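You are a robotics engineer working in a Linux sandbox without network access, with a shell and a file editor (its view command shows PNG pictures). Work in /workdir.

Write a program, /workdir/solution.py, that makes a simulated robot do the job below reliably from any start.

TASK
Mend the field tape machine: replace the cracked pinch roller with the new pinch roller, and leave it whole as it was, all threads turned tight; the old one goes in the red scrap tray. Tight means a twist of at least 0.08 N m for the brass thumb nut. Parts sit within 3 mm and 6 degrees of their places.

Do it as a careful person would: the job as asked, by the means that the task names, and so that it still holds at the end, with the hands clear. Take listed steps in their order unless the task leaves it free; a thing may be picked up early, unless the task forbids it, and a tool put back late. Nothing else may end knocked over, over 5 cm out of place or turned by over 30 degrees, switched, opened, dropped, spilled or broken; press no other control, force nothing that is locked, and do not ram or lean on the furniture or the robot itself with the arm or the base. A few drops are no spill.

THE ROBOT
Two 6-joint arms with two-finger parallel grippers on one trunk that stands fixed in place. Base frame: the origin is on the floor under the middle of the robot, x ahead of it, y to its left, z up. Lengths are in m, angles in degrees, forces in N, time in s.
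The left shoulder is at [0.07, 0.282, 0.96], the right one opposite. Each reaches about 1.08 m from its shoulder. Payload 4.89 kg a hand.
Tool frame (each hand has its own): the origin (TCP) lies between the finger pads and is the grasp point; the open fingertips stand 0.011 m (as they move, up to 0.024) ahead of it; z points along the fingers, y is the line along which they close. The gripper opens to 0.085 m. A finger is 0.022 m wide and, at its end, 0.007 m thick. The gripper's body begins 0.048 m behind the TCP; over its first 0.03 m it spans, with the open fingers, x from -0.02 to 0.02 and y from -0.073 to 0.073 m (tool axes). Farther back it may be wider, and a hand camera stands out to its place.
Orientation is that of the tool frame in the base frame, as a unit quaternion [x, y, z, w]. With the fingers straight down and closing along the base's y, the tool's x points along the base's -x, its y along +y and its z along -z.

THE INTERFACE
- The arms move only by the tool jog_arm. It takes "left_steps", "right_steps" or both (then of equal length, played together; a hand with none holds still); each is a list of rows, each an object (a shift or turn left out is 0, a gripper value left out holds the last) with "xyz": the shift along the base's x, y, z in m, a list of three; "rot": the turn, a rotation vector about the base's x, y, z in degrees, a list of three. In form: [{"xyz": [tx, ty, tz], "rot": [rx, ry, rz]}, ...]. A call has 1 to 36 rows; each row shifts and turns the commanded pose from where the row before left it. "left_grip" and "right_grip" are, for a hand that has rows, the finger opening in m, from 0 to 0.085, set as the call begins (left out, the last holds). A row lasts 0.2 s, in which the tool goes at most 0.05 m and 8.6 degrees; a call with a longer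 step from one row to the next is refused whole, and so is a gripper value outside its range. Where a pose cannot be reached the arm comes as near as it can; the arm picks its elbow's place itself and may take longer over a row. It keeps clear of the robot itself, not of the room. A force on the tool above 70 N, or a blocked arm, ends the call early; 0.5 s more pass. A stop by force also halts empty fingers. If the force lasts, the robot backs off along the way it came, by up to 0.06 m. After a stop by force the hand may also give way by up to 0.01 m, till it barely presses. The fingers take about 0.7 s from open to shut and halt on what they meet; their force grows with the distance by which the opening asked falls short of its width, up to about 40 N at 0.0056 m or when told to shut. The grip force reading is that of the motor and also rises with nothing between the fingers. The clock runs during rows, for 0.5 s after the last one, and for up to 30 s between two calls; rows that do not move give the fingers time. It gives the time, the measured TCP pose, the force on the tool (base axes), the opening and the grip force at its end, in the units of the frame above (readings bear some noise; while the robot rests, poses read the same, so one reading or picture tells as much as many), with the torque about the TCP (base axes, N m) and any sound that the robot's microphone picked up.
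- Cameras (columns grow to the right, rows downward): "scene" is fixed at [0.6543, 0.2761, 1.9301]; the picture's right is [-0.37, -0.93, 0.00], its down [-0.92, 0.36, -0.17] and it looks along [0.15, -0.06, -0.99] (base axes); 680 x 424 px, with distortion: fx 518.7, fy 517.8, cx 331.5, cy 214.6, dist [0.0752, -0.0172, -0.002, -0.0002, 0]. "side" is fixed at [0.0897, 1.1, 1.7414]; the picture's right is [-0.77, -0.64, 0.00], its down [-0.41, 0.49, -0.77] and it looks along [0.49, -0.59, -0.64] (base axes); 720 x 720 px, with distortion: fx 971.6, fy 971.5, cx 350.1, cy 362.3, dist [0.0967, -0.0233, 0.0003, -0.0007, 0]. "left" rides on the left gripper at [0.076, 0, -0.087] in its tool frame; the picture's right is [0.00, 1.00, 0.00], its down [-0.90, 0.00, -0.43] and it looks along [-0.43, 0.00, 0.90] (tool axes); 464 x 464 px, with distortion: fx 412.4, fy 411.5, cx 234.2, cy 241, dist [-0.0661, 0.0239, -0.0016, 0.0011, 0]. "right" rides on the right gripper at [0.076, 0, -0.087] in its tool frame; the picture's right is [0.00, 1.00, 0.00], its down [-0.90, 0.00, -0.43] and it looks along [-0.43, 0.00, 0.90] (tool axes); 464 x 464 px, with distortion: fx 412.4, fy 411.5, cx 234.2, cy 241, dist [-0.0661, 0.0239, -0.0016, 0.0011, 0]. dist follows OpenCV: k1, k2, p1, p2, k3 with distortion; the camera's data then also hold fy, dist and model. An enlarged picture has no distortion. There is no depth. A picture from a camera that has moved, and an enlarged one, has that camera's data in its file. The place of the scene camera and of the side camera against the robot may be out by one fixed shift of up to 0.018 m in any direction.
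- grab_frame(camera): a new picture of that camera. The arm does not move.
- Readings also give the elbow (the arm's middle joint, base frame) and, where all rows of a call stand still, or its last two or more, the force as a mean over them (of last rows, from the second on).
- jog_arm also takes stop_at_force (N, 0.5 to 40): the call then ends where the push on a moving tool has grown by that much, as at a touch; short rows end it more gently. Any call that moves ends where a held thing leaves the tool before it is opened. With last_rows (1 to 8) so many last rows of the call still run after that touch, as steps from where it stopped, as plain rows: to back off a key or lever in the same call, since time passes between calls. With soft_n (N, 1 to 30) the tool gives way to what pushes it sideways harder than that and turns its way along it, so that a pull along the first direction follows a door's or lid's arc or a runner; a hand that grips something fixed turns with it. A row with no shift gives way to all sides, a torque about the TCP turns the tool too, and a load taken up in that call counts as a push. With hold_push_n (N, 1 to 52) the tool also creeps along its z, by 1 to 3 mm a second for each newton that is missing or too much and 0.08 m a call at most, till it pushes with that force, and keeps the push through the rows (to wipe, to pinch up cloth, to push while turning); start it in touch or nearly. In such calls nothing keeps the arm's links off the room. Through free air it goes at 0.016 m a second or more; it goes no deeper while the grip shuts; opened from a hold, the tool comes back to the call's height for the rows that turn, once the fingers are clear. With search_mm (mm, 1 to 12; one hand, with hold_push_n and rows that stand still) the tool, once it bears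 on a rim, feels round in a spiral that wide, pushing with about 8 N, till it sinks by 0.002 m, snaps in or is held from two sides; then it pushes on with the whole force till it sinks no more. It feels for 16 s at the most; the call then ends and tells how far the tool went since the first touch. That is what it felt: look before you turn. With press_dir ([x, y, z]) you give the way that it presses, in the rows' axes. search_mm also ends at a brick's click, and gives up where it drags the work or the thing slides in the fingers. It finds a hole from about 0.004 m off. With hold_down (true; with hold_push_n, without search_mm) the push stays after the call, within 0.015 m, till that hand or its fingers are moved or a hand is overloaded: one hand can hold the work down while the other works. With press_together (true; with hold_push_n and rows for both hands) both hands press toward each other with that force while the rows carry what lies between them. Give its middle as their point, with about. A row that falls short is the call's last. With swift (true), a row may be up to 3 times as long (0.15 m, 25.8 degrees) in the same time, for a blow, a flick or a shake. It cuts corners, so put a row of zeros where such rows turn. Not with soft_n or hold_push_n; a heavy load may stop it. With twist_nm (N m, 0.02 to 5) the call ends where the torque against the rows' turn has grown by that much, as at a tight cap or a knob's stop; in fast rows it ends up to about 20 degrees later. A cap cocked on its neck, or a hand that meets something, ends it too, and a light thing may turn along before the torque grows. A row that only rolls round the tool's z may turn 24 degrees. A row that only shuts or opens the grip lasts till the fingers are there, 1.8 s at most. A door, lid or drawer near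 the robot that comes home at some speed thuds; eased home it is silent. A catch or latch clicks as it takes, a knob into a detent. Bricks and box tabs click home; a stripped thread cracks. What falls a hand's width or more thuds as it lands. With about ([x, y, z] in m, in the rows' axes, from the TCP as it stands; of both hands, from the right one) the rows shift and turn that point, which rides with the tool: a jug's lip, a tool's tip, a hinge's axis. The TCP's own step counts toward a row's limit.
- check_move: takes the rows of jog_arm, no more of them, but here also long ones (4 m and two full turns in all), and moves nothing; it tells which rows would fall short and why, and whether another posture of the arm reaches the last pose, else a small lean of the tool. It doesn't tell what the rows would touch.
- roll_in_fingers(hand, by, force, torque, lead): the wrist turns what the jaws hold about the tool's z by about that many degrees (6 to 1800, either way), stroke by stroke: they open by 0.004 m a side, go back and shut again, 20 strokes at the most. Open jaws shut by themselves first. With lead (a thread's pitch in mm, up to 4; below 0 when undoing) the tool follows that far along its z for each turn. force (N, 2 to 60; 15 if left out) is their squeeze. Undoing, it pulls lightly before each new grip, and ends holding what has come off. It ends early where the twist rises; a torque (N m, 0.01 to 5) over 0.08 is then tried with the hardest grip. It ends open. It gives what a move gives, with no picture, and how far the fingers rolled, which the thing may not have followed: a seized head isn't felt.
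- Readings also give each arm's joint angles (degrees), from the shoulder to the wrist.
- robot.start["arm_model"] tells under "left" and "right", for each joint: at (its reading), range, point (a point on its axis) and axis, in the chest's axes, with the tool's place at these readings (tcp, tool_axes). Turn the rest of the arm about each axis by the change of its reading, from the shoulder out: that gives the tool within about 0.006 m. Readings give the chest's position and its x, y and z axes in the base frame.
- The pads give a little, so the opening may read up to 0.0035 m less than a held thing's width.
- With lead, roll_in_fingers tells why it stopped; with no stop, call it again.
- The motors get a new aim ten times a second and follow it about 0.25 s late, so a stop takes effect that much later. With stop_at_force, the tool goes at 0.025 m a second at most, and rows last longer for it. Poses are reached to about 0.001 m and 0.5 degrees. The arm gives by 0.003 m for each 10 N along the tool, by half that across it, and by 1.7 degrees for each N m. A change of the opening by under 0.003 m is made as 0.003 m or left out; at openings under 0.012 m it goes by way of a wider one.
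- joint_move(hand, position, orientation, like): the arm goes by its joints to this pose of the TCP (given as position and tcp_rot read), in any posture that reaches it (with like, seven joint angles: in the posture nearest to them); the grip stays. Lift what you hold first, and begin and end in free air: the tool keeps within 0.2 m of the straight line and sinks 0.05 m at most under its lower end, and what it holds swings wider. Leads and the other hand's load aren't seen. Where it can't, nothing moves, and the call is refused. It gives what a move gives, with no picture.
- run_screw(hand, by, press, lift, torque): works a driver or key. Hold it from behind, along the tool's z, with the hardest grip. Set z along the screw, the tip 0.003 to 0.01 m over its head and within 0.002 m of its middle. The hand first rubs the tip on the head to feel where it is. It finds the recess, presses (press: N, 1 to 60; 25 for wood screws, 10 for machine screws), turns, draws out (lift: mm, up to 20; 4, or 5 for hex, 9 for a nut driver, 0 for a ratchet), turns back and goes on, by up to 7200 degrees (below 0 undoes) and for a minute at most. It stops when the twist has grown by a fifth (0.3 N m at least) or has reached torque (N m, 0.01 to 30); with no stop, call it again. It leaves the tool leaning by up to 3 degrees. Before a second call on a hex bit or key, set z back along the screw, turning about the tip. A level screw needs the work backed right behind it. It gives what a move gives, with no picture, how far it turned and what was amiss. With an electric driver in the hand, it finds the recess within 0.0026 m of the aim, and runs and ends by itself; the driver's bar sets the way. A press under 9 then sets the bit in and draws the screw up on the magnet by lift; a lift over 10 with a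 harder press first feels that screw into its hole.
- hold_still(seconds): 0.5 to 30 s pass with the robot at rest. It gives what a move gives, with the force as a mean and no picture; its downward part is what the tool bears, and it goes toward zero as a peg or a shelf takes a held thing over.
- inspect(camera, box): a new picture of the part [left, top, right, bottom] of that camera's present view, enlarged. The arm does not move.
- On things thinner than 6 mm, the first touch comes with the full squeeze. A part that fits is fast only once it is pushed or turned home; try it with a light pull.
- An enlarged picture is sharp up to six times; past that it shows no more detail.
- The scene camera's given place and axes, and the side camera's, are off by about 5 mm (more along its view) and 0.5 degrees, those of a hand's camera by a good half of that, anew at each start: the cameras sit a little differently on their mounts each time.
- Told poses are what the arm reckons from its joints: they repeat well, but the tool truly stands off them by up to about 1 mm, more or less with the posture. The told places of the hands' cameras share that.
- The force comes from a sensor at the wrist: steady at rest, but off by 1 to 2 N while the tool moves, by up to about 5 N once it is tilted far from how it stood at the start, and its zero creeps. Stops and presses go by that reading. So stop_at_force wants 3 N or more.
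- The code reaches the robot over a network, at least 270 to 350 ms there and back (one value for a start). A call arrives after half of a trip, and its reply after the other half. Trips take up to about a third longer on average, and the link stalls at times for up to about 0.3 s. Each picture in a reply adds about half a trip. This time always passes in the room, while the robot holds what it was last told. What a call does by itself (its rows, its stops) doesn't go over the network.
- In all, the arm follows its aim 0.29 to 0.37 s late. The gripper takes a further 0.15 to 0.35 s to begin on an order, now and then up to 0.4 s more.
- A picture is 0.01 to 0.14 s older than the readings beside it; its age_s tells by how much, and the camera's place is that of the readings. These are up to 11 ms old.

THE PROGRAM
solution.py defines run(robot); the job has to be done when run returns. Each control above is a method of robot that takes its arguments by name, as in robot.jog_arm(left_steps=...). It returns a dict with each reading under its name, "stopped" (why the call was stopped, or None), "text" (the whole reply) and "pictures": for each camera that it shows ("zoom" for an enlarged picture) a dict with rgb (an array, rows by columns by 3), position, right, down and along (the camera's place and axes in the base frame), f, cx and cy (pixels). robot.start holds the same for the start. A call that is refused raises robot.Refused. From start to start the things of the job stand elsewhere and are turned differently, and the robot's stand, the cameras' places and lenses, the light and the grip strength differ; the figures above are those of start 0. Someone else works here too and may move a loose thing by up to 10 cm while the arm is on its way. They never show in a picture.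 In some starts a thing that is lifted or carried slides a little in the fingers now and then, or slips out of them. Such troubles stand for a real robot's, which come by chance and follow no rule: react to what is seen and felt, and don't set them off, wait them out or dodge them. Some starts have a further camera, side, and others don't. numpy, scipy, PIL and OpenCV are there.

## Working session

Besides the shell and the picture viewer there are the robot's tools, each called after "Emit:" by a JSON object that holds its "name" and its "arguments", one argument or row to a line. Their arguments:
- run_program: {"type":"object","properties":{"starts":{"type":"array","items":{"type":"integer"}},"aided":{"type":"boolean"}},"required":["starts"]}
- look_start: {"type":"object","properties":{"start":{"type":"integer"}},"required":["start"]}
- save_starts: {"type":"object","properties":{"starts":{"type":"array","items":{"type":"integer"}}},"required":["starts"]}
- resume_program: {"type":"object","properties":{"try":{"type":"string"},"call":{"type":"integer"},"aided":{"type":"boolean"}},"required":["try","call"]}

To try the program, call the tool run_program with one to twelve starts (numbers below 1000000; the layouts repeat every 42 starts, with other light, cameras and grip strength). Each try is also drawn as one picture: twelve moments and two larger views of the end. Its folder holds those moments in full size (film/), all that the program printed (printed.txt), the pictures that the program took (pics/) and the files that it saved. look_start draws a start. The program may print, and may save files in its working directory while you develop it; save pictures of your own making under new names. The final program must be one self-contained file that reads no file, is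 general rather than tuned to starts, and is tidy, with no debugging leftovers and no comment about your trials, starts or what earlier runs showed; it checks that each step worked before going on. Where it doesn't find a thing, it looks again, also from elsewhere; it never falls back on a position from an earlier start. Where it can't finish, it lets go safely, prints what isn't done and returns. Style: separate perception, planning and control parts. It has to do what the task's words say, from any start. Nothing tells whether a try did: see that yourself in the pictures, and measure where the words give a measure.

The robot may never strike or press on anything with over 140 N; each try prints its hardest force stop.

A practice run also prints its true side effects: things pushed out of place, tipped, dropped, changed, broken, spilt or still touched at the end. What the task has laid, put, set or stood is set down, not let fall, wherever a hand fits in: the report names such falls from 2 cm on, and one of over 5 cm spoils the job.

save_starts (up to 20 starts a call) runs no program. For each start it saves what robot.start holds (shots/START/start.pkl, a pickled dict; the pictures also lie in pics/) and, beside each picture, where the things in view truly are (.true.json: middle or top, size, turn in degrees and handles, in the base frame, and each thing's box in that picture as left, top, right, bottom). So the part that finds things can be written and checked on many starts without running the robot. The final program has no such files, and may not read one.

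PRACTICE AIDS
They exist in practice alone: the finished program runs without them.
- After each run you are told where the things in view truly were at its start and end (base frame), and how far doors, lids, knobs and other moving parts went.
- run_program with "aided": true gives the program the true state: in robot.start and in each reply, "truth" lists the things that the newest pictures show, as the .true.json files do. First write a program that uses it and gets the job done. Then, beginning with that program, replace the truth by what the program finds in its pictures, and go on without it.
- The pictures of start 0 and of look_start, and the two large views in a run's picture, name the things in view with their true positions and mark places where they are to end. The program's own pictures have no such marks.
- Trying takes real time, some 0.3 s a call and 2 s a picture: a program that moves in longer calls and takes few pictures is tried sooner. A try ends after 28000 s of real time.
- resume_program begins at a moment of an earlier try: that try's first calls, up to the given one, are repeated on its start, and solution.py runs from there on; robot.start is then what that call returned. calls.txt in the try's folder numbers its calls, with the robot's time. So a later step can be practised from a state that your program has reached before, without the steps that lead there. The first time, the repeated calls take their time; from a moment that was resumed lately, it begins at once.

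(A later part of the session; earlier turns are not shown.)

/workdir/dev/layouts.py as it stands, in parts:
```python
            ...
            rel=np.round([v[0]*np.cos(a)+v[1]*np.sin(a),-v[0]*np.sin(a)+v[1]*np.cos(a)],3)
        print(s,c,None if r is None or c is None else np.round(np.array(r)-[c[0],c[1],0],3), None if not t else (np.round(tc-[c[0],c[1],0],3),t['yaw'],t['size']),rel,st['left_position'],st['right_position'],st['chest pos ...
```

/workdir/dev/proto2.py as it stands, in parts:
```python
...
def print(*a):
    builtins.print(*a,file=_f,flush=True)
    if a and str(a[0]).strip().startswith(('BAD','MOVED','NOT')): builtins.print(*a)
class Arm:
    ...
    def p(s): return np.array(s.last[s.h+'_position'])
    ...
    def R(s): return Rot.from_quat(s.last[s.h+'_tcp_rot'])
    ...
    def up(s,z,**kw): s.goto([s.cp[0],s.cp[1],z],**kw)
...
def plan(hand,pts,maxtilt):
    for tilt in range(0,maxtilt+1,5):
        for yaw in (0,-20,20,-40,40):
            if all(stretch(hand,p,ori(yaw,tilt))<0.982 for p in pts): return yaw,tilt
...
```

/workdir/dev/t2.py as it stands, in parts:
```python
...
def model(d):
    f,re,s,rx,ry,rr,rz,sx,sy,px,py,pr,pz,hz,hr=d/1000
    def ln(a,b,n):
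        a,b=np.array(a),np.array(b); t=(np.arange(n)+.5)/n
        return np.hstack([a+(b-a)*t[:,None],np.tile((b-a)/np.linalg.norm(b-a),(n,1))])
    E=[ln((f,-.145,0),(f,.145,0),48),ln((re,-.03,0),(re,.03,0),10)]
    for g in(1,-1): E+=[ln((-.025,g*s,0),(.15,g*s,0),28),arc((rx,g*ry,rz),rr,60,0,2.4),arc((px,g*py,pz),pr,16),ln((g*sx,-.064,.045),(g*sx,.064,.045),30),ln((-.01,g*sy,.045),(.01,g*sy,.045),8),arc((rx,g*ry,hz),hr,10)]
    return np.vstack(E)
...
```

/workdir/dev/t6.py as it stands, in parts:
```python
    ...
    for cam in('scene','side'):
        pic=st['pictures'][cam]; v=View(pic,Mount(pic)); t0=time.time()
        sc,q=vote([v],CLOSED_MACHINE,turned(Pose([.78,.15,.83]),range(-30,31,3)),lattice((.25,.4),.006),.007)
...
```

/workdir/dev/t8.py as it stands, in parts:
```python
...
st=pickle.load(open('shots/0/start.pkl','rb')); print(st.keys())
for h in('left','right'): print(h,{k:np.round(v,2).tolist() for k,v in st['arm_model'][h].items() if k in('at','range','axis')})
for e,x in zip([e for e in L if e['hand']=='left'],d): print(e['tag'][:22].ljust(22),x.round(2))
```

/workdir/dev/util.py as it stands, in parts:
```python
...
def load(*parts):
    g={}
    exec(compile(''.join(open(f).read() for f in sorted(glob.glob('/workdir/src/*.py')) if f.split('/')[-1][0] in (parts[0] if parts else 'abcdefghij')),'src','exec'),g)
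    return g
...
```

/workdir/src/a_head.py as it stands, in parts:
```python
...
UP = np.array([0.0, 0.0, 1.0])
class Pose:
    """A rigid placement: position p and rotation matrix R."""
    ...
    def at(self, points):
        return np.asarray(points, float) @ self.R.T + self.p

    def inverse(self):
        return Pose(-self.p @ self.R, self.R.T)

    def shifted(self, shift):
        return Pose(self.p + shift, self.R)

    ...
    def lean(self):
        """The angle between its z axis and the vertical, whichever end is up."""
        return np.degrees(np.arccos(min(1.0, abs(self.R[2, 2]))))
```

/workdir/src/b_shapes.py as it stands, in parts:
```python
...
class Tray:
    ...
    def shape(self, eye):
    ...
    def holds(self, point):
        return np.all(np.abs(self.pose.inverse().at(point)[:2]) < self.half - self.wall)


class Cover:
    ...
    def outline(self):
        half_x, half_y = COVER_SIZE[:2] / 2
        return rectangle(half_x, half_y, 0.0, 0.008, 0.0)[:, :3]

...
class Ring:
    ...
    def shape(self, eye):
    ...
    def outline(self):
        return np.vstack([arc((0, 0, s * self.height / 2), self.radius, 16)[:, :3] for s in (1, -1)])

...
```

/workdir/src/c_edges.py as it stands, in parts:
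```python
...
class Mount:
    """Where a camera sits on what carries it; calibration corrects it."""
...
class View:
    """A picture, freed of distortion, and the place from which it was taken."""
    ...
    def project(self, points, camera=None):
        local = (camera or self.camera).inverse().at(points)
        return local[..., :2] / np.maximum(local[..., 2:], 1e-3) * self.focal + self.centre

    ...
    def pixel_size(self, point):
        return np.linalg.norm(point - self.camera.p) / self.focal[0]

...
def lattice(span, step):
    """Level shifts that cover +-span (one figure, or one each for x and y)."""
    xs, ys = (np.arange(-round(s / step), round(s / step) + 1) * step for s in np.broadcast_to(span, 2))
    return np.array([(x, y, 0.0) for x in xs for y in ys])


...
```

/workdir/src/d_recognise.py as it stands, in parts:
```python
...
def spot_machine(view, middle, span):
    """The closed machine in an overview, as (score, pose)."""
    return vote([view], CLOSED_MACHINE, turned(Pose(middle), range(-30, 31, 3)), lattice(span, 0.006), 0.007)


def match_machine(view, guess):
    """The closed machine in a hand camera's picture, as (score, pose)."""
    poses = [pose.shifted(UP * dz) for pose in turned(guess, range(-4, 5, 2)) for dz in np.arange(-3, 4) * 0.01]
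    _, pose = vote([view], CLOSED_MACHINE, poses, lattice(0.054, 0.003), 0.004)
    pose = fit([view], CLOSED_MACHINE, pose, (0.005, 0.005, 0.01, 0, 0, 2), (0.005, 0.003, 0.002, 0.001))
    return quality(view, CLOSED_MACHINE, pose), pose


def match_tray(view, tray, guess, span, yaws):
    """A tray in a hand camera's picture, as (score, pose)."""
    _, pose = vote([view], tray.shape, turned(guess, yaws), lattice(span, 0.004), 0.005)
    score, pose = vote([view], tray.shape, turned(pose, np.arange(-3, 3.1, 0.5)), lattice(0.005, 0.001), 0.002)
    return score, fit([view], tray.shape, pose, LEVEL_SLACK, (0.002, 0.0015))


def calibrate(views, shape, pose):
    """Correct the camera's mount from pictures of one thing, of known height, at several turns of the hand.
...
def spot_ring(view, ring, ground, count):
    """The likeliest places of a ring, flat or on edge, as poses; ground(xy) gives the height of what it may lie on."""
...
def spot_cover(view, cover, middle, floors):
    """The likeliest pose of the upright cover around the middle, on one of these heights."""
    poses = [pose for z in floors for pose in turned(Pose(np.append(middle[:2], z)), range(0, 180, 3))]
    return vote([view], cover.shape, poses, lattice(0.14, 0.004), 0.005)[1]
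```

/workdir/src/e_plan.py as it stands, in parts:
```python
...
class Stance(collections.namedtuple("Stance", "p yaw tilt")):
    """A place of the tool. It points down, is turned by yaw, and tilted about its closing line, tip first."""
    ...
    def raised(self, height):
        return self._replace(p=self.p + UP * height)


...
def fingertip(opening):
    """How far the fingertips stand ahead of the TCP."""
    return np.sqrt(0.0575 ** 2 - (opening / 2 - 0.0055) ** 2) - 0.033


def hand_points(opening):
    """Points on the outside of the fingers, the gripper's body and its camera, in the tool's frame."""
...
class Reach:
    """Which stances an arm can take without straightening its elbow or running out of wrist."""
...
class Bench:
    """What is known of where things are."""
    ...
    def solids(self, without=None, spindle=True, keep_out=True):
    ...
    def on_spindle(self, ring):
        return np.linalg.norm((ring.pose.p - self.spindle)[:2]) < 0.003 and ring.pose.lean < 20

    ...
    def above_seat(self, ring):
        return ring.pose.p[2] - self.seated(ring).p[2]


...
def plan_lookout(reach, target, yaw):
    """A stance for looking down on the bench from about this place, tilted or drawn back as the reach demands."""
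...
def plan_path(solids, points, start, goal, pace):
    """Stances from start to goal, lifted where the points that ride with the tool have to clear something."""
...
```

```bash
cd /workdir; sed -n 122,150p dev/proto2.py | cut -c1-260; grep -h "^datum\|^touch l" runs/015_start*/log.txt | cut -c1-200 | head -12; grep -h "enter\|seat \|search\|touch \|snap\|down " runs/014_start2/log.txt | cut -c1-210
```

```text
    A.grip(d+0.011); A.up(0.905,wait=2); A.look('fitted '+n,np.r_[S,zs+h]); print('   fitted',n,T[n]['centre'],T[n]['tilt'])
def job(robot):
    L=Arm(robot,'left'); Rr=Arm(robot,'right')
    for t in robot.start['truth']: T[t['name']]=t
    M=np.r_[T[COV]['centre'][:2],0]; S=M[:2]+[-0.003,-0.036]
    print('M',M,'new',T.get(NEW))
    L.goto(M+[-0.03,0,1.0],(0,0),wait=3); L.look('m0')
    L.goto(M+[-0.03,0,0.99],(-60,0),wait=3); L.look('m-60')
    L.goto(M+[-0.03,0,0.99],(60,0),wait=3); L.look('m60')
    L.goto(M+[0,0,0.92],(90,15),grip=0.065,wait=2); L.up(0.878,step=0.02,wait=3); L.grip(0)
    L.up(0.895,step=0.002); L.up(0.927,step=0.02)
    L.goto(M+[0.095,0.075,0.927],(0,15),wait=2); rel(L,COV,'carried')
    L.up(0.88,step=0.002,stop_at_force=4); L.grip(0.065); L.goto(L.p+[-0.01,0,0.05])
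    L.goto(M+[-0.15,0.12,1.08],(0,0))
    yt=plan('right',[M+[0.03,-0.33,0.98]],30)
    Rr.goto(M+[0.03,-0.33,0.98],yt,wait=3); Rr.look('r0')
    yt=plan('left',[np.r_[top(NEW)[:2],0.905]],15)
    if yt is None:
        yt=plan('right',[np.r_[top(NEW)[:2],0.88]],35); print('relay',yt)
        pick(Rr,NEW,yt); lift(Rr,NEW); put(Rr,NEW,M[:2]+[-0.005,-0.245],0.761)
        yt=plan('left',[np.r_[top(NEW)[:2],0.905]],15)
    Rr.up(0.95);Rr.goto([0.6,min(-0.3,M[1]-0.5),1.05],(0,0)); L.goto(np.r_[S,0.95])
    pick(L,NEW,yt); lift(L,NEW); put(L,NEW,M[:2]+[-0.009,0.0],0.834)
def run(robot):
    try: job(robot)
    except Bad as e:
        print('BAD',e); robot.hold_still(seconds=2)
        print(robot.grab_frame(camera='scene')['truth'])
    finally: pickle.dump(LOG,open('log.pkl','wb'))
touch l t 33.9 p [0.9556, 0.3292, 0.8925] err [0. 0. 0.] F [-1.5, -0.2, 0.2] M [0.03, -0.27, 0.07] op 0.0467 gf 35.4 el 48.9 stop stopped in row 21 (left hand): the force on the tool changed by as much as was a
down brass thumb nut l t 61.0 p [0.8581, 0.2189, 0.8851] err [ 0.1 -0.1  0.1] F [0.0, 0.1, 0.3] M [-0.01, 0.02, 0.01] op 0.0293 gf 0.0 el 52.8 stop None
touch brass thumb nut l t 277.2 p [0.85, 0.3081, 0.8629] err [0. 0. 0.] F [0.3, 0.2, 0.3] M [0.01, 0.01, 0.01] op 0.0188 gf 35.5 el 61.7 stop stopped in row 9 (left hand): the force on the tool changed by as mu
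down roller collar l t 289.5 p [0.8578, 0.219, 0.8771] err [-0.2  0.   0.1] F [-0.1, -0.1, -0.5] M [0.04, -0.01, 0.02] op 0.0296 gf 0.1 el 53.8 stop None
touch roller collar l t 301.9 p [0.85, 0.2676, 0.8603] err [0. 0. 0.] F [0.1, -0.4, 0.7] M [0.06, 0.03, 0.01] op 0.0209 gf 35.7 el 60.1 stop stopped in row 10 (left hand): the force on the tool changed by as mu
down cracked pinch roller l t 330.5 p [0.8576, 0.2177, 0.8641] err [-0.4 -0.3  0.1] F [0.1, -0.2, -0.3] M [0.02, 0.0, 0.0] op 0.0357 gf 0.1 el 54.5 stop None
touch cracked pinch roller l t 343.7 p [0.8461, 0.0312, 0.7883] err [0. 0. 0.] F [0.5, -0.5, 0.5] M [0.09, 0.08, 0.0] op 0.0249 gf 35.6 el 39.4 stop stopped in row 9 (left hand): the force on the tool changed b
down cracked pinch roller r t 366.1 p [0.844, 0.0313, 0.7893] err [0.1 0.3 0.4] F [-0.8, 0.2, 0.9] M [-0.04, -0.11, 0.02] op 0.0357 gf 0.1 el 34.3 stop None
touch cracked pinch roller r t 379.9 p [0.8981, -0.1604, 0.7874] err [0. 0. 0.] F [-1.0, 0.0, 1.4] M [0.02, -0.14, 0.02] op 0.0249 gf 36.0 el 46.4 stop stopped in row 9 (right hand): the force on the tool chang
down new pinch roller r t 393.1 p [0.9318, -0.0686, 0.7907] err [0.  0.4 0.7] F [-1.3, -0.6, 4.3] M [0.06, -0.19, 0.05] op 0.036 gf 0.5 el 36.4 stop None
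touch new pinch roller r t 406.5 p [0.8395, 0.0306, 0.7918] err [0. 0. 0.] F [-1.4, -0.6, 2.1] M [0.08, -0.15, 0.06] op 0.0235 gf 35.8 el 50.1 stop stopped in row 9 (right hand): the force on the tool changed b
down new pinch roller l t 428.9 p [0.8438, 0.0307, 0.788] err [-1.2 -0.3  0. ] F [0.4, -0.4, 0.1] M [0.07, 0.05, 0.0] op 0.0357 gf 0.2 el 39.6 stop None
enter new pinch roller l t 443.1 p [0.8568, 0.2185, 0.8932] err [0. 0. 0.] F [0.3, 0.2, 0.3] M [-0.02, 0.08, 0.02] op 0.0235 gf 36.1 el 52.6 stop stopped in row 9 (left hand): the force on the tool changed by a
search l t 446.3 p [0.8563, 0.2187, 0.8835] err [0. 0. 0.] F [-0.1, -0.5, 0.3] M [0.11, 0.01, 0.02] op 0.0235 gf 36.5 el 53.4 stop stopped in row 1 (left hand): it sank and bears again, or is held from two side
seat new pinch roller l t 450.0 p [0.8568, 0.2189, 0.8638] err [0. 0. 0.] F [-0.1, -0.6, 0.7] M [0.08, -0.02, 0.02] op 0.0235 gf 36.0 el 54.7 stop stopped in row 12 (left hand): the force on the tool changed by
down roller collar l t 461.8 p [0.8512, 0.2666, 0.86] err [ 0.2 -0.4  0. ] F [-0.3, -0.3, 0.4] M [0.06, -0.06, 0.02] op 0.0319 gf 0.2 el 59.8 stop None
enter roller collar l t 475.0 p [0.8592, 0.2198, 0.8905] err [0.5 0.  0.2] F [0.1, -0.4, 0.3] M [0.08, 0.03, 0.02] op 0.0209 gf 35.2 el 52.5 stop None
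seat roller collar l t 478.0 p [0.859, 0.2197, 0.8772] err [0. 0. 0.] F [-0.2, -0.2, 0.7] M [0.04, -0.04, 0.02] op 0.0209 gf 35.8 el 53.5 stop stopped in row 9 (left hand): the force on the tool changed by as m
down brass thumb nut l t 489.3 p [0.8496, 0.3075, 0.86] err [-0.4 -0.5  0. ] F [0.0, -0.6, 0.0] M [0.11, -0.01, 0.02] op 0.0287 gf 0.1 el 61.9 stop None
enter brass thumb nut l t 502.6 p [0.8573, 0.2194, 0.8915] err [0. 0. 0.] F [0.2, -0.1, 0.2] M [0.04, 0.0, 0.02] op 0.0188 gf 35.6 el 52.8 stop stopped in row 9 (left hand): the force on the tool changed by as 
search l t 508.2 p [0.8571, 0.2194, 0.8914] err [0. 0. 0.] F [1.0, -0.8, 1.1] M [0.11, -0.02, 0.01] op 0.0188 gf 36.0 el 53.9 stop stopped in row 1 (left hand): it sank and bears again, or is held from two side
touch l t 696.0 p [0.8613, 0.2551, 0.88] err [0. 0. 0.] F [-0.8, 0.3, 0.4] M [-0.03, -0.04, 0.05] op 0.0473 gf 35.9 el 50.3 stop stopped in row 26 (left hand): the force on the tool changed by as much as was as
     >> 716.2 heard: snap
snap l t 716.2 p [0.8609, 0.2552, 0.8786] err [-0.4  0.1 13.6] F [-5.0, 1.7, 26.1] M [0.09, 0.28, 0.11] op 0.0467 gf 35.7 el 50.3 stop None
```

```bash
cd /workdir; cat > src/f_arm.py <<'EOF'
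# ======================================================================================
# Control: the arms
# ======================================================================================

class Trouble(Exception):
    """The job can't be finished."""


class Mislaid(Exception):
    """A part is not where it was thought to be."""


class Arm:
    """An arm, its camera and the part that it holds. Its aim is the pose that it was last told to take."""

    SETTLING_ROWS = 3
    ZOOM = 0.028

    def __init__(self, robot, hand, bench):
        self.robot, self.hand, self.bench, self.reading = robot, hand, bench, robot.start
        self.model = robot.start["arm_model"][hand]
        self.reach = Reach(self.model, robot.start["chest position"])
        self.aim = self.first_pose = self.pose
        self.mount = Mount(robot.start["pictures"][hand], self.pose)
        self.finder = View(robot.start["pictures"][hand], self.mount)
        self.load = None
        self.held = None  # the load's pose in the tool's frame

    @property
    def pose(self):
        turn = Rotation.from_quat(self.reading[f"{self.hand}_tcp_rot"])
        return Pose(self.reading[f"{self.hand}_position"], turn.as_matrix())

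    @property
    def height(self):
        return self.pose.p[2]

    @property
    def opening(self):
        return self.reading[f"{self.hand}_opening"]

    @property
    def stance(self):
        """The aim, with its yaw counted on as far as the wrist is wound."""
        turns = np.subtract(self.reading[f"{self.hand}_joint angles"], self.model["at"])
        wound = sum(turns[joint] * self.model["axis"][joint][2] for joint in (0, 6))
        return Stance.of(self.aim, Stance.of(self.first_pose).yaw + wound)

    def note(self, reading):
        """Take in the reply to a move; returns why it stopped, or an empty text."""
        self.reading, stopped = reading, reading["stopped"] or ""
        if stopped or distance(self.pose, self.aim) > 0.004:
            self.aim = self.pose
        if self.load is not None:
            self.load.pose = self.pose @ self.held
            if "left the tool" in stopped or self.opening < self.load.width - 0.006:
                self.load = None
                raise Mislaid
        return stopped

    def jog(self, poses, opening=None, **options):
        """Go through the poses; returns why it stopped, or an empty text."""
        if opening is not None:
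            options[f"{self.hand}_grip"] = float(opening)
        for first in range(0, len(poses), 36):
            chain = [self.aim] + poses[first:first + 36]
            options[f"{self.hand}_steps"] = [{"xyz": (b.p - a.p).tolist(), "rot": turn_between(a, b).tolist()}
                                             for a, b in zip(chain, chain[1:])]
            self.aim = chain[-1]
            stopped = self.note(self.robot.jog_arm(**options))
            if stopped:
                return stopped
        return ""

    def travel(self, goal, opening=None):
        """Go to the stance, or as near above it as is clear of things, and there set the opening."""
        points = np.vstack([hand_points(self.opening), hand_points(self.opening if opening is None else opening)])
        if self.load is not None:
            points = np.vstack([points, self.held.at(self.load.outline())])
        for _ in range(3):
            path = plan_path(self.bench.solids(self.load), points, self.stance, goal, 0.02 if self.load else 0.04)
            poses = [stance.pose for stance in path]
            if self.jog(poses + poses[-1:] * self.SETTLING_ROWS):
                self.rise(HOVER)
            elif distance(self.pose, poses[-1]) < 0.004:
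                break
        else:
            raise Trouble(f"the {self.hand} arm can't get where it has to go")
        if opening is not None and abs(opening - self.opening) > 0.002:
            self.jog([self.aim], opening)

    def rest(self):
        if distance(self.pose, REST[self.hand]) > 0.02:
            self.travel(REST[self.hand])

    def rise(self, height, pace=0.006):
        steps = np.linspace(0, height, int(np.ceil(height / pace)) + 1)[1:]
        self.jog([self.aim.shifted(UP * step) for step in steps] + [self.aim.shifted(UP * height)] * 2)

    def descend(self, z, force, beyond=0.0):
        """Straight down to the height z, slowly near it, and that far beyond; returns whether it touched."""
        line, levels = self.aim, [self.aim.p[2]]
        while levels[-1] > z - beyond:
            levels.append(max(z - beyond, levels[-1] - np.clip(levels[-1] - z - 0.004, 0.001, 0.004)))
        poses = [Pose((*line.p[:2], level), line.R) for level in levels[1:] + levels[-1:] * 2]
        touched = bool(self.jog(poses, stop_at_force=force))
        if touched:
            self.aim = Pose((*line.p[:2], self.height), line.R)
        return touched

    def push(self, force, **options):
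        """Push straight down with this force, then ease off."""
        rows = 1 if options else 12
        self.jog([self.aim] * rows, hold_push_n=force, press_dir=[0, 0, -1], **options)
        self.aim = self.pose

    def hold(self, part):
        """Shut the fingers on the part; returns whether they feel its width."""
        self.jog([self.aim], 0.0)
        if -0.004 < self.opening - part.width < 0.002:
            self.load, self.held = part, self.pose.inverse() @ part.pose
        return self.load is part

    def release(self, part):
        self.load = None
        self.jog([self.aim], part.width + FINGER_ROOM)
        self.rise(HOVER)

    def roll(self, way, **options):
        """Turn the nut between the fingers on (way 1) or off (way -1); returns why it stopped."""
        reading = self.robot.roll_in_fingers(hand=self.hand, by=1800 * way, lead=THREAD_PITCH_MM * way,
                                             force=30, **options)
        stopped = self.note(reading)
        self.aim = self.pose
        return stopped

    def look(self, point=None):
        """The camera's whole view, or an enlarged one around the point."""
        if point is None:
            picture = self.robot.grab_frame(camera=self.hand)["pictures"][self.hand]
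        else:
            self.finder.carrier = self.pose
            size = np.array(self.finder.rgb.shape[1::-1])
            half = min(self.ZOOM / self.finder.pixel_size(point), size.min() / 2)
            middle = np.clip(self.finder.project(point), half, size - half)
            box = np.concatenate([middle - half, middle + half]).astype(int).tolist()
            picture = self.robot.inspect(camera=self.hand, box=box)["pictures"]["zoom"]
        return View(picture, self.mount, self.pose)


EOF
cat > src/g_scout.py <<'EOF'
# ======================================================================================
# Control: taking the cameras to where they are needed
# ======================================================================================

class Scout:
    """Finds things and keeps the bench's record of them true."""

    WIDE_OPEN = 0.085

    def __init__(self, robot, bench, arms):
        self.robot, self.bench, self.arms = robot, bench, arms

    def use(self, hand):
        """That arm, with the other one out of its way."""
        for arm in self.arms.values():
            if arm.hand != hand:
                arm.rest()
        return self.arms[hand]

    def views(self, lookouts):
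        """Go to each of the lookouts that is within reach, and yield the arm and its view."""
        machine = self.bench.machine
        for hand, place, yaw in lookouts:
            stance = plan_lookout(self.arms[hand].reach, machine.at(place), machine.yaw + yaw)
            if stance is not None:
                arm = self.use(hand)
                arm.travel(stance, None if arm.load else self.WIDE_OPEN)
                yield arm, arm.look()

    def machine_guesses(self):
        """Where the fixed cameras see the machine; after that, places all over the work area."""
        for camera in ("scene", "side") * 2:
            if camera in self.robot.start["pictures"]:
                picture = self.robot.grab_frame(camera=camera)["pictures"][camera]
                score, pose = spot_machine(View(picture, Mount(picture)), WORK_MIDDLE, WORK_SPAN)
                if score > 0.42:
                    yield pose
        for shift in sorted(lattice((0.09, 0.18), 0.09), key=np.linalg.norm):
            yield Pose(WORK_MIDDLE + shift)

    def find_machine(self):
        """Find the machine, take its height by touch, and calibrate the left camera on it."""
        bench = self.bench
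        for guess in self.machine_guesses():
            bench.place_machine(guess)
            for _, view in self.views(MACHINE_LOOKOUTS[:1]):
                score, pose = match_machine(view, guess)
                if score < 0.3:
                    continue
                bench.place_machine(pose)
                views = [view] + [view for _, view in self.views(MACHINE_LOOKOUTS[1:])]
                deck = self.touch_cover(0.02) - COVER_SIZE[2]
                score, pose = calibrate(views, CLOSED_MACHINE, Pose((*pose.p[:2], deck), pose.R))
                if score > 0.3:
                    bench.place_machine(pose)
                    return
        raise Trouble("the tape machine wasn't found")

    def touch_cover(self, doubt):
        """The height of the top of the cover on the machine, felt with the shut fingers."""
        arm, machine = self.use("left"), self.bench.machine
        contact = Stance(machine.at(UP * (COVER_SIZE[2] + fingertip(0))), machine.yaw, 0)
        arm.travel(contact.raised(doubt), 0.0)
        if not arm.descend(contact.p[2] + doubt / 2, 3.5, beyond=1.5 * doubt):
            raise Trouble("the cover isn't on the machine")
        return arm.height - fingertip(0)

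    def find_trays(self):
        """Find both trays with the right camera; returns the last view."""
        missing = list(self.bench.trays)
        for _, view in self.views(TRAY_LOOKOUTS):
            for tray in tuple(missing):
                score, pose = match_tray(view, tray, self.bench.machine @ Pose(TRAY_AREA))
                if score > 0.45:
                    tray.pose = pose
                    missing.remove(tray)
            if not missing:
                return view
        raise Trouble(f"the {missing[0].name} wasn't found")

    def survey_desk(self):
        """Find the trays, calibrate the right camera on one of them, and find the new roller."""
        spare = self.bench.spare
        views = [self.find_trays()] + [view for _, view in self.views(TRAY_LOOKOUTS[1:3])]
        calibrate(views, spare.shape, spare.pose)
        self.search(self.bench.new)

    def find_spindle(self):
        """See the nut from two opposite sides, which shows the spindle and trues the left camera close up."""
        bench, arm = self.bench, self.use("left")
        for yaws in ((80, -80), (-100, 60), (110, -50)):
            views, marks = [], []
            for yaw in yaws:
                arm.travel(plan_turning(bench).stance._replace(yaw=bench.machine.yaw + yaw).raised(HOVER))
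                views.append(arm.look(bench.nut.pose.p))
                marks.append(mark_ring(views[-1], bench.nut, bench.nut.pose))
            if all(mark is not None for mark in marks):
                bench.place_spindle(centre_mount(views, marks))
                return
        raise Trouble("the thumb nut wasn't found under the cover")

    def sight(self, arm, part, guess):
        """Look closely at where the part should be; if it is there, record its pose and return True."""
        bench = self.bench
        if part is bench.cover:
            pose = locate_cover(arm.look(), part, guess)
        elif arm.load is part:
            pose = locate_ring(arm.look(guess.p), part, guess)
        else:
            pose = locate_ring(arm.look(guess.p), part, guess, bench.spindle, bench.ground(part))
        if pose is not None:
            part.pose = pose
        return pose is not None

    def check_hold(self, arm):
        """See how the load sits between the fingers; returns whether it sits as was thought."""
        before = arm.load.pose
        if self.sight(arm, arm.load, before):
            arm.held = arm.pose.inverse() @ arm.load.pose
        return much_the_same(before, arm.load.pose, 0.0015)

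    def search(self, part):
        """Look for a part all over the bench, first where it was last."""
        bench = self.bench
        last, part.pose = part.pose, None
        if last is None or not bench.over_machine(last.p):
            self.find_trays()
        for arm, view in self.views(plan_search(bench, last)):
            if part is bench.cover:
                guesses = spot_cover(view, part, bench.machine)
            else:
                guesses = spot_ring(view, part, bench.ground(part), 4)
            if any(self.sight(arm, part, guess) for guess in guesses):
                return
        raise Trouble(f"the {part.name} wasn't found")


EOF
cat > src/h_job.py <<'EOF'
# ======================================================================================
# Control: the job
# ======================================================================================

class Job:
    """The repair, step by step."""

    ATTEMPTS = 8
    TIGHT_NM = 0.15

    def __init__(self, robot):
        self.robot = robot
        self.bench = Bench()
        self.arms = {hand: Arm(robot, hand, self.bench) for hand in ("left", "right")}
        self.reaches = {hand: arm.reach for hand, arm in self.arms.items()}
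        self.scout = Scout(robot, self.bench, self.arms)
        self.cover_home = None

    def steps(self):
        bench = self.bench
        return [("find the machine", self.scout.find_machine),
                ("find the trays and the new roller", self.scout.survey_desk),
                ("take the cover off", self.take_cover_off),
                ("find the spindle", self.scout.find_spindle),
                ("undo the thumb nut", self.undo_nut),
                ("lay the thumb nut aside", lambda: self.move(bench.nut, "plate")),
                ("lay the collar aside", lambda: self.move(bench.collar, "plate")),
                ("put the cracked roller in the scrap tray", lambda: self.move(bench.old, "scrap tray")),
                ("fit the new roller", lambda: self.move(bench.new, "spindle")),
                ("fit the collar", lambda: self.move(bench.collar, "spindle")),
                ("fit the thumb nut", lambda: self.move(bench.nut, "spindle")),
                ("tighten the thumb nut", self.tighten_nut),
                ("put the cover back", self.put_cover_back)]

    def persist(self, part, attempt, failure):
        """Repeat the attempt until it returns True, looking for the part whenever it goes astray."""
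        for _ in range(self.ATTEMPTS):
            try:
                if attempt():
                    return
            except Mislaid:
                print(f"The {part.name} is not where it should be; looking for it.")
                for arm in self.arms.values():
                    if distance(arm.pose, part.pose) < 0.1:
                        arm.rise(HOVER)
                self.scout.search(part)
        raise Trouble(f"the {part.name} {failure}")

    def approach(self, part, plan):
        """Bring open fingers round the part, by the grasp that plan() gives after a close look; returns the arm."""
        seen_by = None
        for _ in range(self.ATTEMPTS):
            grasp = plan()
            if grasp is None:
                break
            arm, expected = self.scout.use(grasp.hand), part.pose
            arm.travel(grasp.stance.raised(HOVER), grasp.opening)
            if seen_by is not arm:
                if not self.scout.sight(arm, part, expected):
                    break
                seen_by = arm if much_the_same(expected, part.pose, 0.004) else None
                continue
            arm.descend(grasp.stance.p[2], 7)
            if arm.height < grasp.stance.p[2] + 0.002:
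                return arm
            self.bench.snags.append(grasp.stance)
            arm.rise(HOVER)
            seen_by = None
        raise Mislaid

    def pick(self, part, plan):
        """Take hold of the part; returns the arm."""
        arm = self.approach(part, plan)
        if not arm.hold(part):
            arm.release(part)
            raise Mislaid
        return arm

    def carry(self, arm, plan, put):
        """Take the load to where plan() says, allowing for its sliding in the fingers, and put it there.

        Returns the name of the place.
        """
        part, checked = arm.load, False
        self.scout.check_hold(arm)
        for _ in range(self.ATTEMPTS):
            target = plan()
            if target is None:
                break
            arm.travel(target.stance.raised(target.entry + 0.008))
            if not checked:
                checked = self.scout.check_hold(arm)
            elif put(arm, target):
                arm.release(part)
                if not self.scout.sight(arm, part, part.pose):
                    raise Mislaid
                return target.name
            else:
                arm.rise(target.entry + 0.008)
                checked = False
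                if not self.bench.over_machine(target.stance.p):
                    self.scout.find_trays()
        raise Trouble(f"the {part.name} can't be put down")

    @staticmethod
    def set_down(arm, target):
        """Lower the load until it stands; returns whether that is at the height foreseen."""
        z = target.stance.p[2]
        return arm.descend(z, 4, beyond=0.005) and arm.height < z + 0.004

    def slide_on(self, arm, target):
        """Feed the ring onto the spindle and down; returns whether it went all the way."""
        z = target.stance.p[2]
        depth = z + arm.load.free_lift
        arm.descend(z + target.entry, 5, beyond=0.004)
        for force in (8, 20, None):
            if arm.height < z + target.entry - 0.002:
                arm.descend(depth, 5, beyond=0.003)
                if arm.height < depth + 0.0015:
                    return True
            if force:
                arm.push(force, search_mm=3)
        return False

    def move(self, ring, goal):
        """Bring a ring to the goal, by way of other places where one hold won't do."""
        bench = self.bench

        def put(arm, target):
            return self.slide_on(arm, target) if target.name == "spindle" else self.set_down(arm, target)

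        def attempt():
            arm = next((arm for arm in self.arms.values() if arm.load is ring), None)
            arm = arm or self.pick(ring, lambda: plan_pickup(bench, self.reaches, ring, goal))
            arm.rise(bench.lift_off(ring), 0.004)
            reached = self.carry(arm, lambda: plan_carry(bench, self.reaches, arm.hand, ring, arm.held, goal), put)
            return reached == goal and bench.has_arrived(ring, goal)

        self.persist(ring, attempt, f"didn't get to the {goal}")

    def undo_nut(self):
        nut = self.bench.nut

        def attempt():
            if not self.bench.on_spindle(nut):
                return True
            arm = self.approach(nut, lambda: plan_turning(self.bench))
            held = arm.pose.inverse() @ nut.pose
            if "come off" not in arm.roll(-1):
                arm.release(nut)
                return False
            nut.pose = arm.pose @ held
            if not arm.hold(nut):
                raise Mislaid
            return True

        self.persist(nut, attempt, "won't come off")

    def tighten_nut(self):
        bench, nut = self.bench, self.bench.nut

        def attempt():
            if not bench.on_spindle(nut):
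                self.move(nut, "spindle")
            arm = self.approach(nut, lambda: plan_turning(bench))
            tight = "torque asked" in arm.roll(1, torque=self.TIGHT_NM)
            arm.release(nut)
            if not self.scout.sight(arm, nut, nut.pose):
                raise Mislaid
            if tight and bench.above_seat(nut) > 0.0015:
                self.undo_nut()
                self.move(nut, "spindle")
                return False
            return tight

        self.persist(nut, attempt, "won't turn tight")

    def lift_cover(self):
        """Take the cover and lift it clear; returns the arm."""
        cover = self.bench.cover
        arm = self.pick(cover, lambda: plan_cover_grasp(self.bench, self.reaches["left"]))
        if self.cover_home is None:
            self.scout.check_hold(arm)
            self.cover_home = cover.pose
        arm.rise(0.016, 0.002)
        arm.rise(self.bench.lift_off(cover))
        return arm

    def take_cover_off(self):
        bench = self.bench
        parked = bench.machine @ COVER_PARKED

        def attempt():
            arm = self.lift_cover()
            self.carry(arm, lambda: plan_cover_setdown(arm.reach, arm.held, parked), self.set_down)
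            return much_the_same(parked, bench.cover.pose, 0.006)

        self.persist(bench.cover, attempt, "won't come off")

    def put_cover_back(self):
        bench = self.bench

        def put(arm, target):
            z = target.stance.p[2]
            arm.descend(z, 5, beyond=0.004)
            if arm.height > z + 0.003:
                arm.push(12, search_mm=3)
            return arm.height < z + 0.003

        def attempt():
            arm = self.lift_cover()
            self.carry(arm, lambda: plan_cover_setdown(arm.reach, arm.held, self.cover_home), put)
            return much_the_same(self.cover_home, bench.cover.pose, 0.004) and self.press_cover_home()

        self.persist(bench.cover, attempt, "won't go back on")

    def press_cover_home(self):
        """Press on the cover until it stands as low as it did at first; returns whether it does."""
        arm, top = self.arms["left"], self.bench.machine.p[2] + COVER_SIZE[2]
        self.scout.touch_cover(0.004)
        for force in (20, 35, 50):
            arm.push(force)
            if self.scout.touch_cover(0.004) < top + 0.0006:
                return True
        return False

    def withdraw(self):
        """Set down whatever is still held, and take the hands away."""
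        for arm in self.arms.values():
            try:
                part = arm.load
                if part is not None:
                    arm.descend(arm.height - 0.02, 4, beyond=0.25)
                    arm.release(part)
                if self.bench.machine is not None:
                    arm.rest()
            except (Trouble, Mislaid, self.robot.Refused):
                print(f"The {arm.hand} hand could not be taken clear.")


def run(robot):
    job = Job(robot)
    to_do = job.steps()
    try:
        while to_do:
            to_do[0][1]()
            to_do.pop(0)
        print("The new pinch roller is fitted, the machine is whole and the cracked roller is in the scrap tray.")
    except (Trouble, robot.Refused) as trouble:
        print(f"Stopped because {trouble}. Not done: {', '.join(name for name, _ in to_do)}.")
    job.withdraw()
EOF
python - <<'EOF'
import re
def sub(path, old, new, count=1):
    s=open(path).read(); assert old in s, (path, old); open(path,'w').write(s.replace(old,new,count))
sub('/workdir/src/a_head.py','''        return np.degrees(np.arccos(min(1.0, abs(self.R[2, 2]))))
''','''        return np.degrees(np.arccos(min(1.0, abs(self.R[2, 2]))))


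def distance(a, b):
    return np.linalg.norm(a.p - b.p)


def turn_between(a, b):
    """The rotation vector that turns pose a into pose b."""
    return Rotation.from_matrix(b.R @ a.R.T).as_rotvec(degrees=True)


def much_the_same(a, b, within):
    """Whether two poses lie this near, with their z axes in line."""
    return distance(a, b) < within and abs(a.R[:, 2] @ b.R[:, 2]) > np.cos(np.radians(6))
''')
EOF
```

```text
(no output)
```

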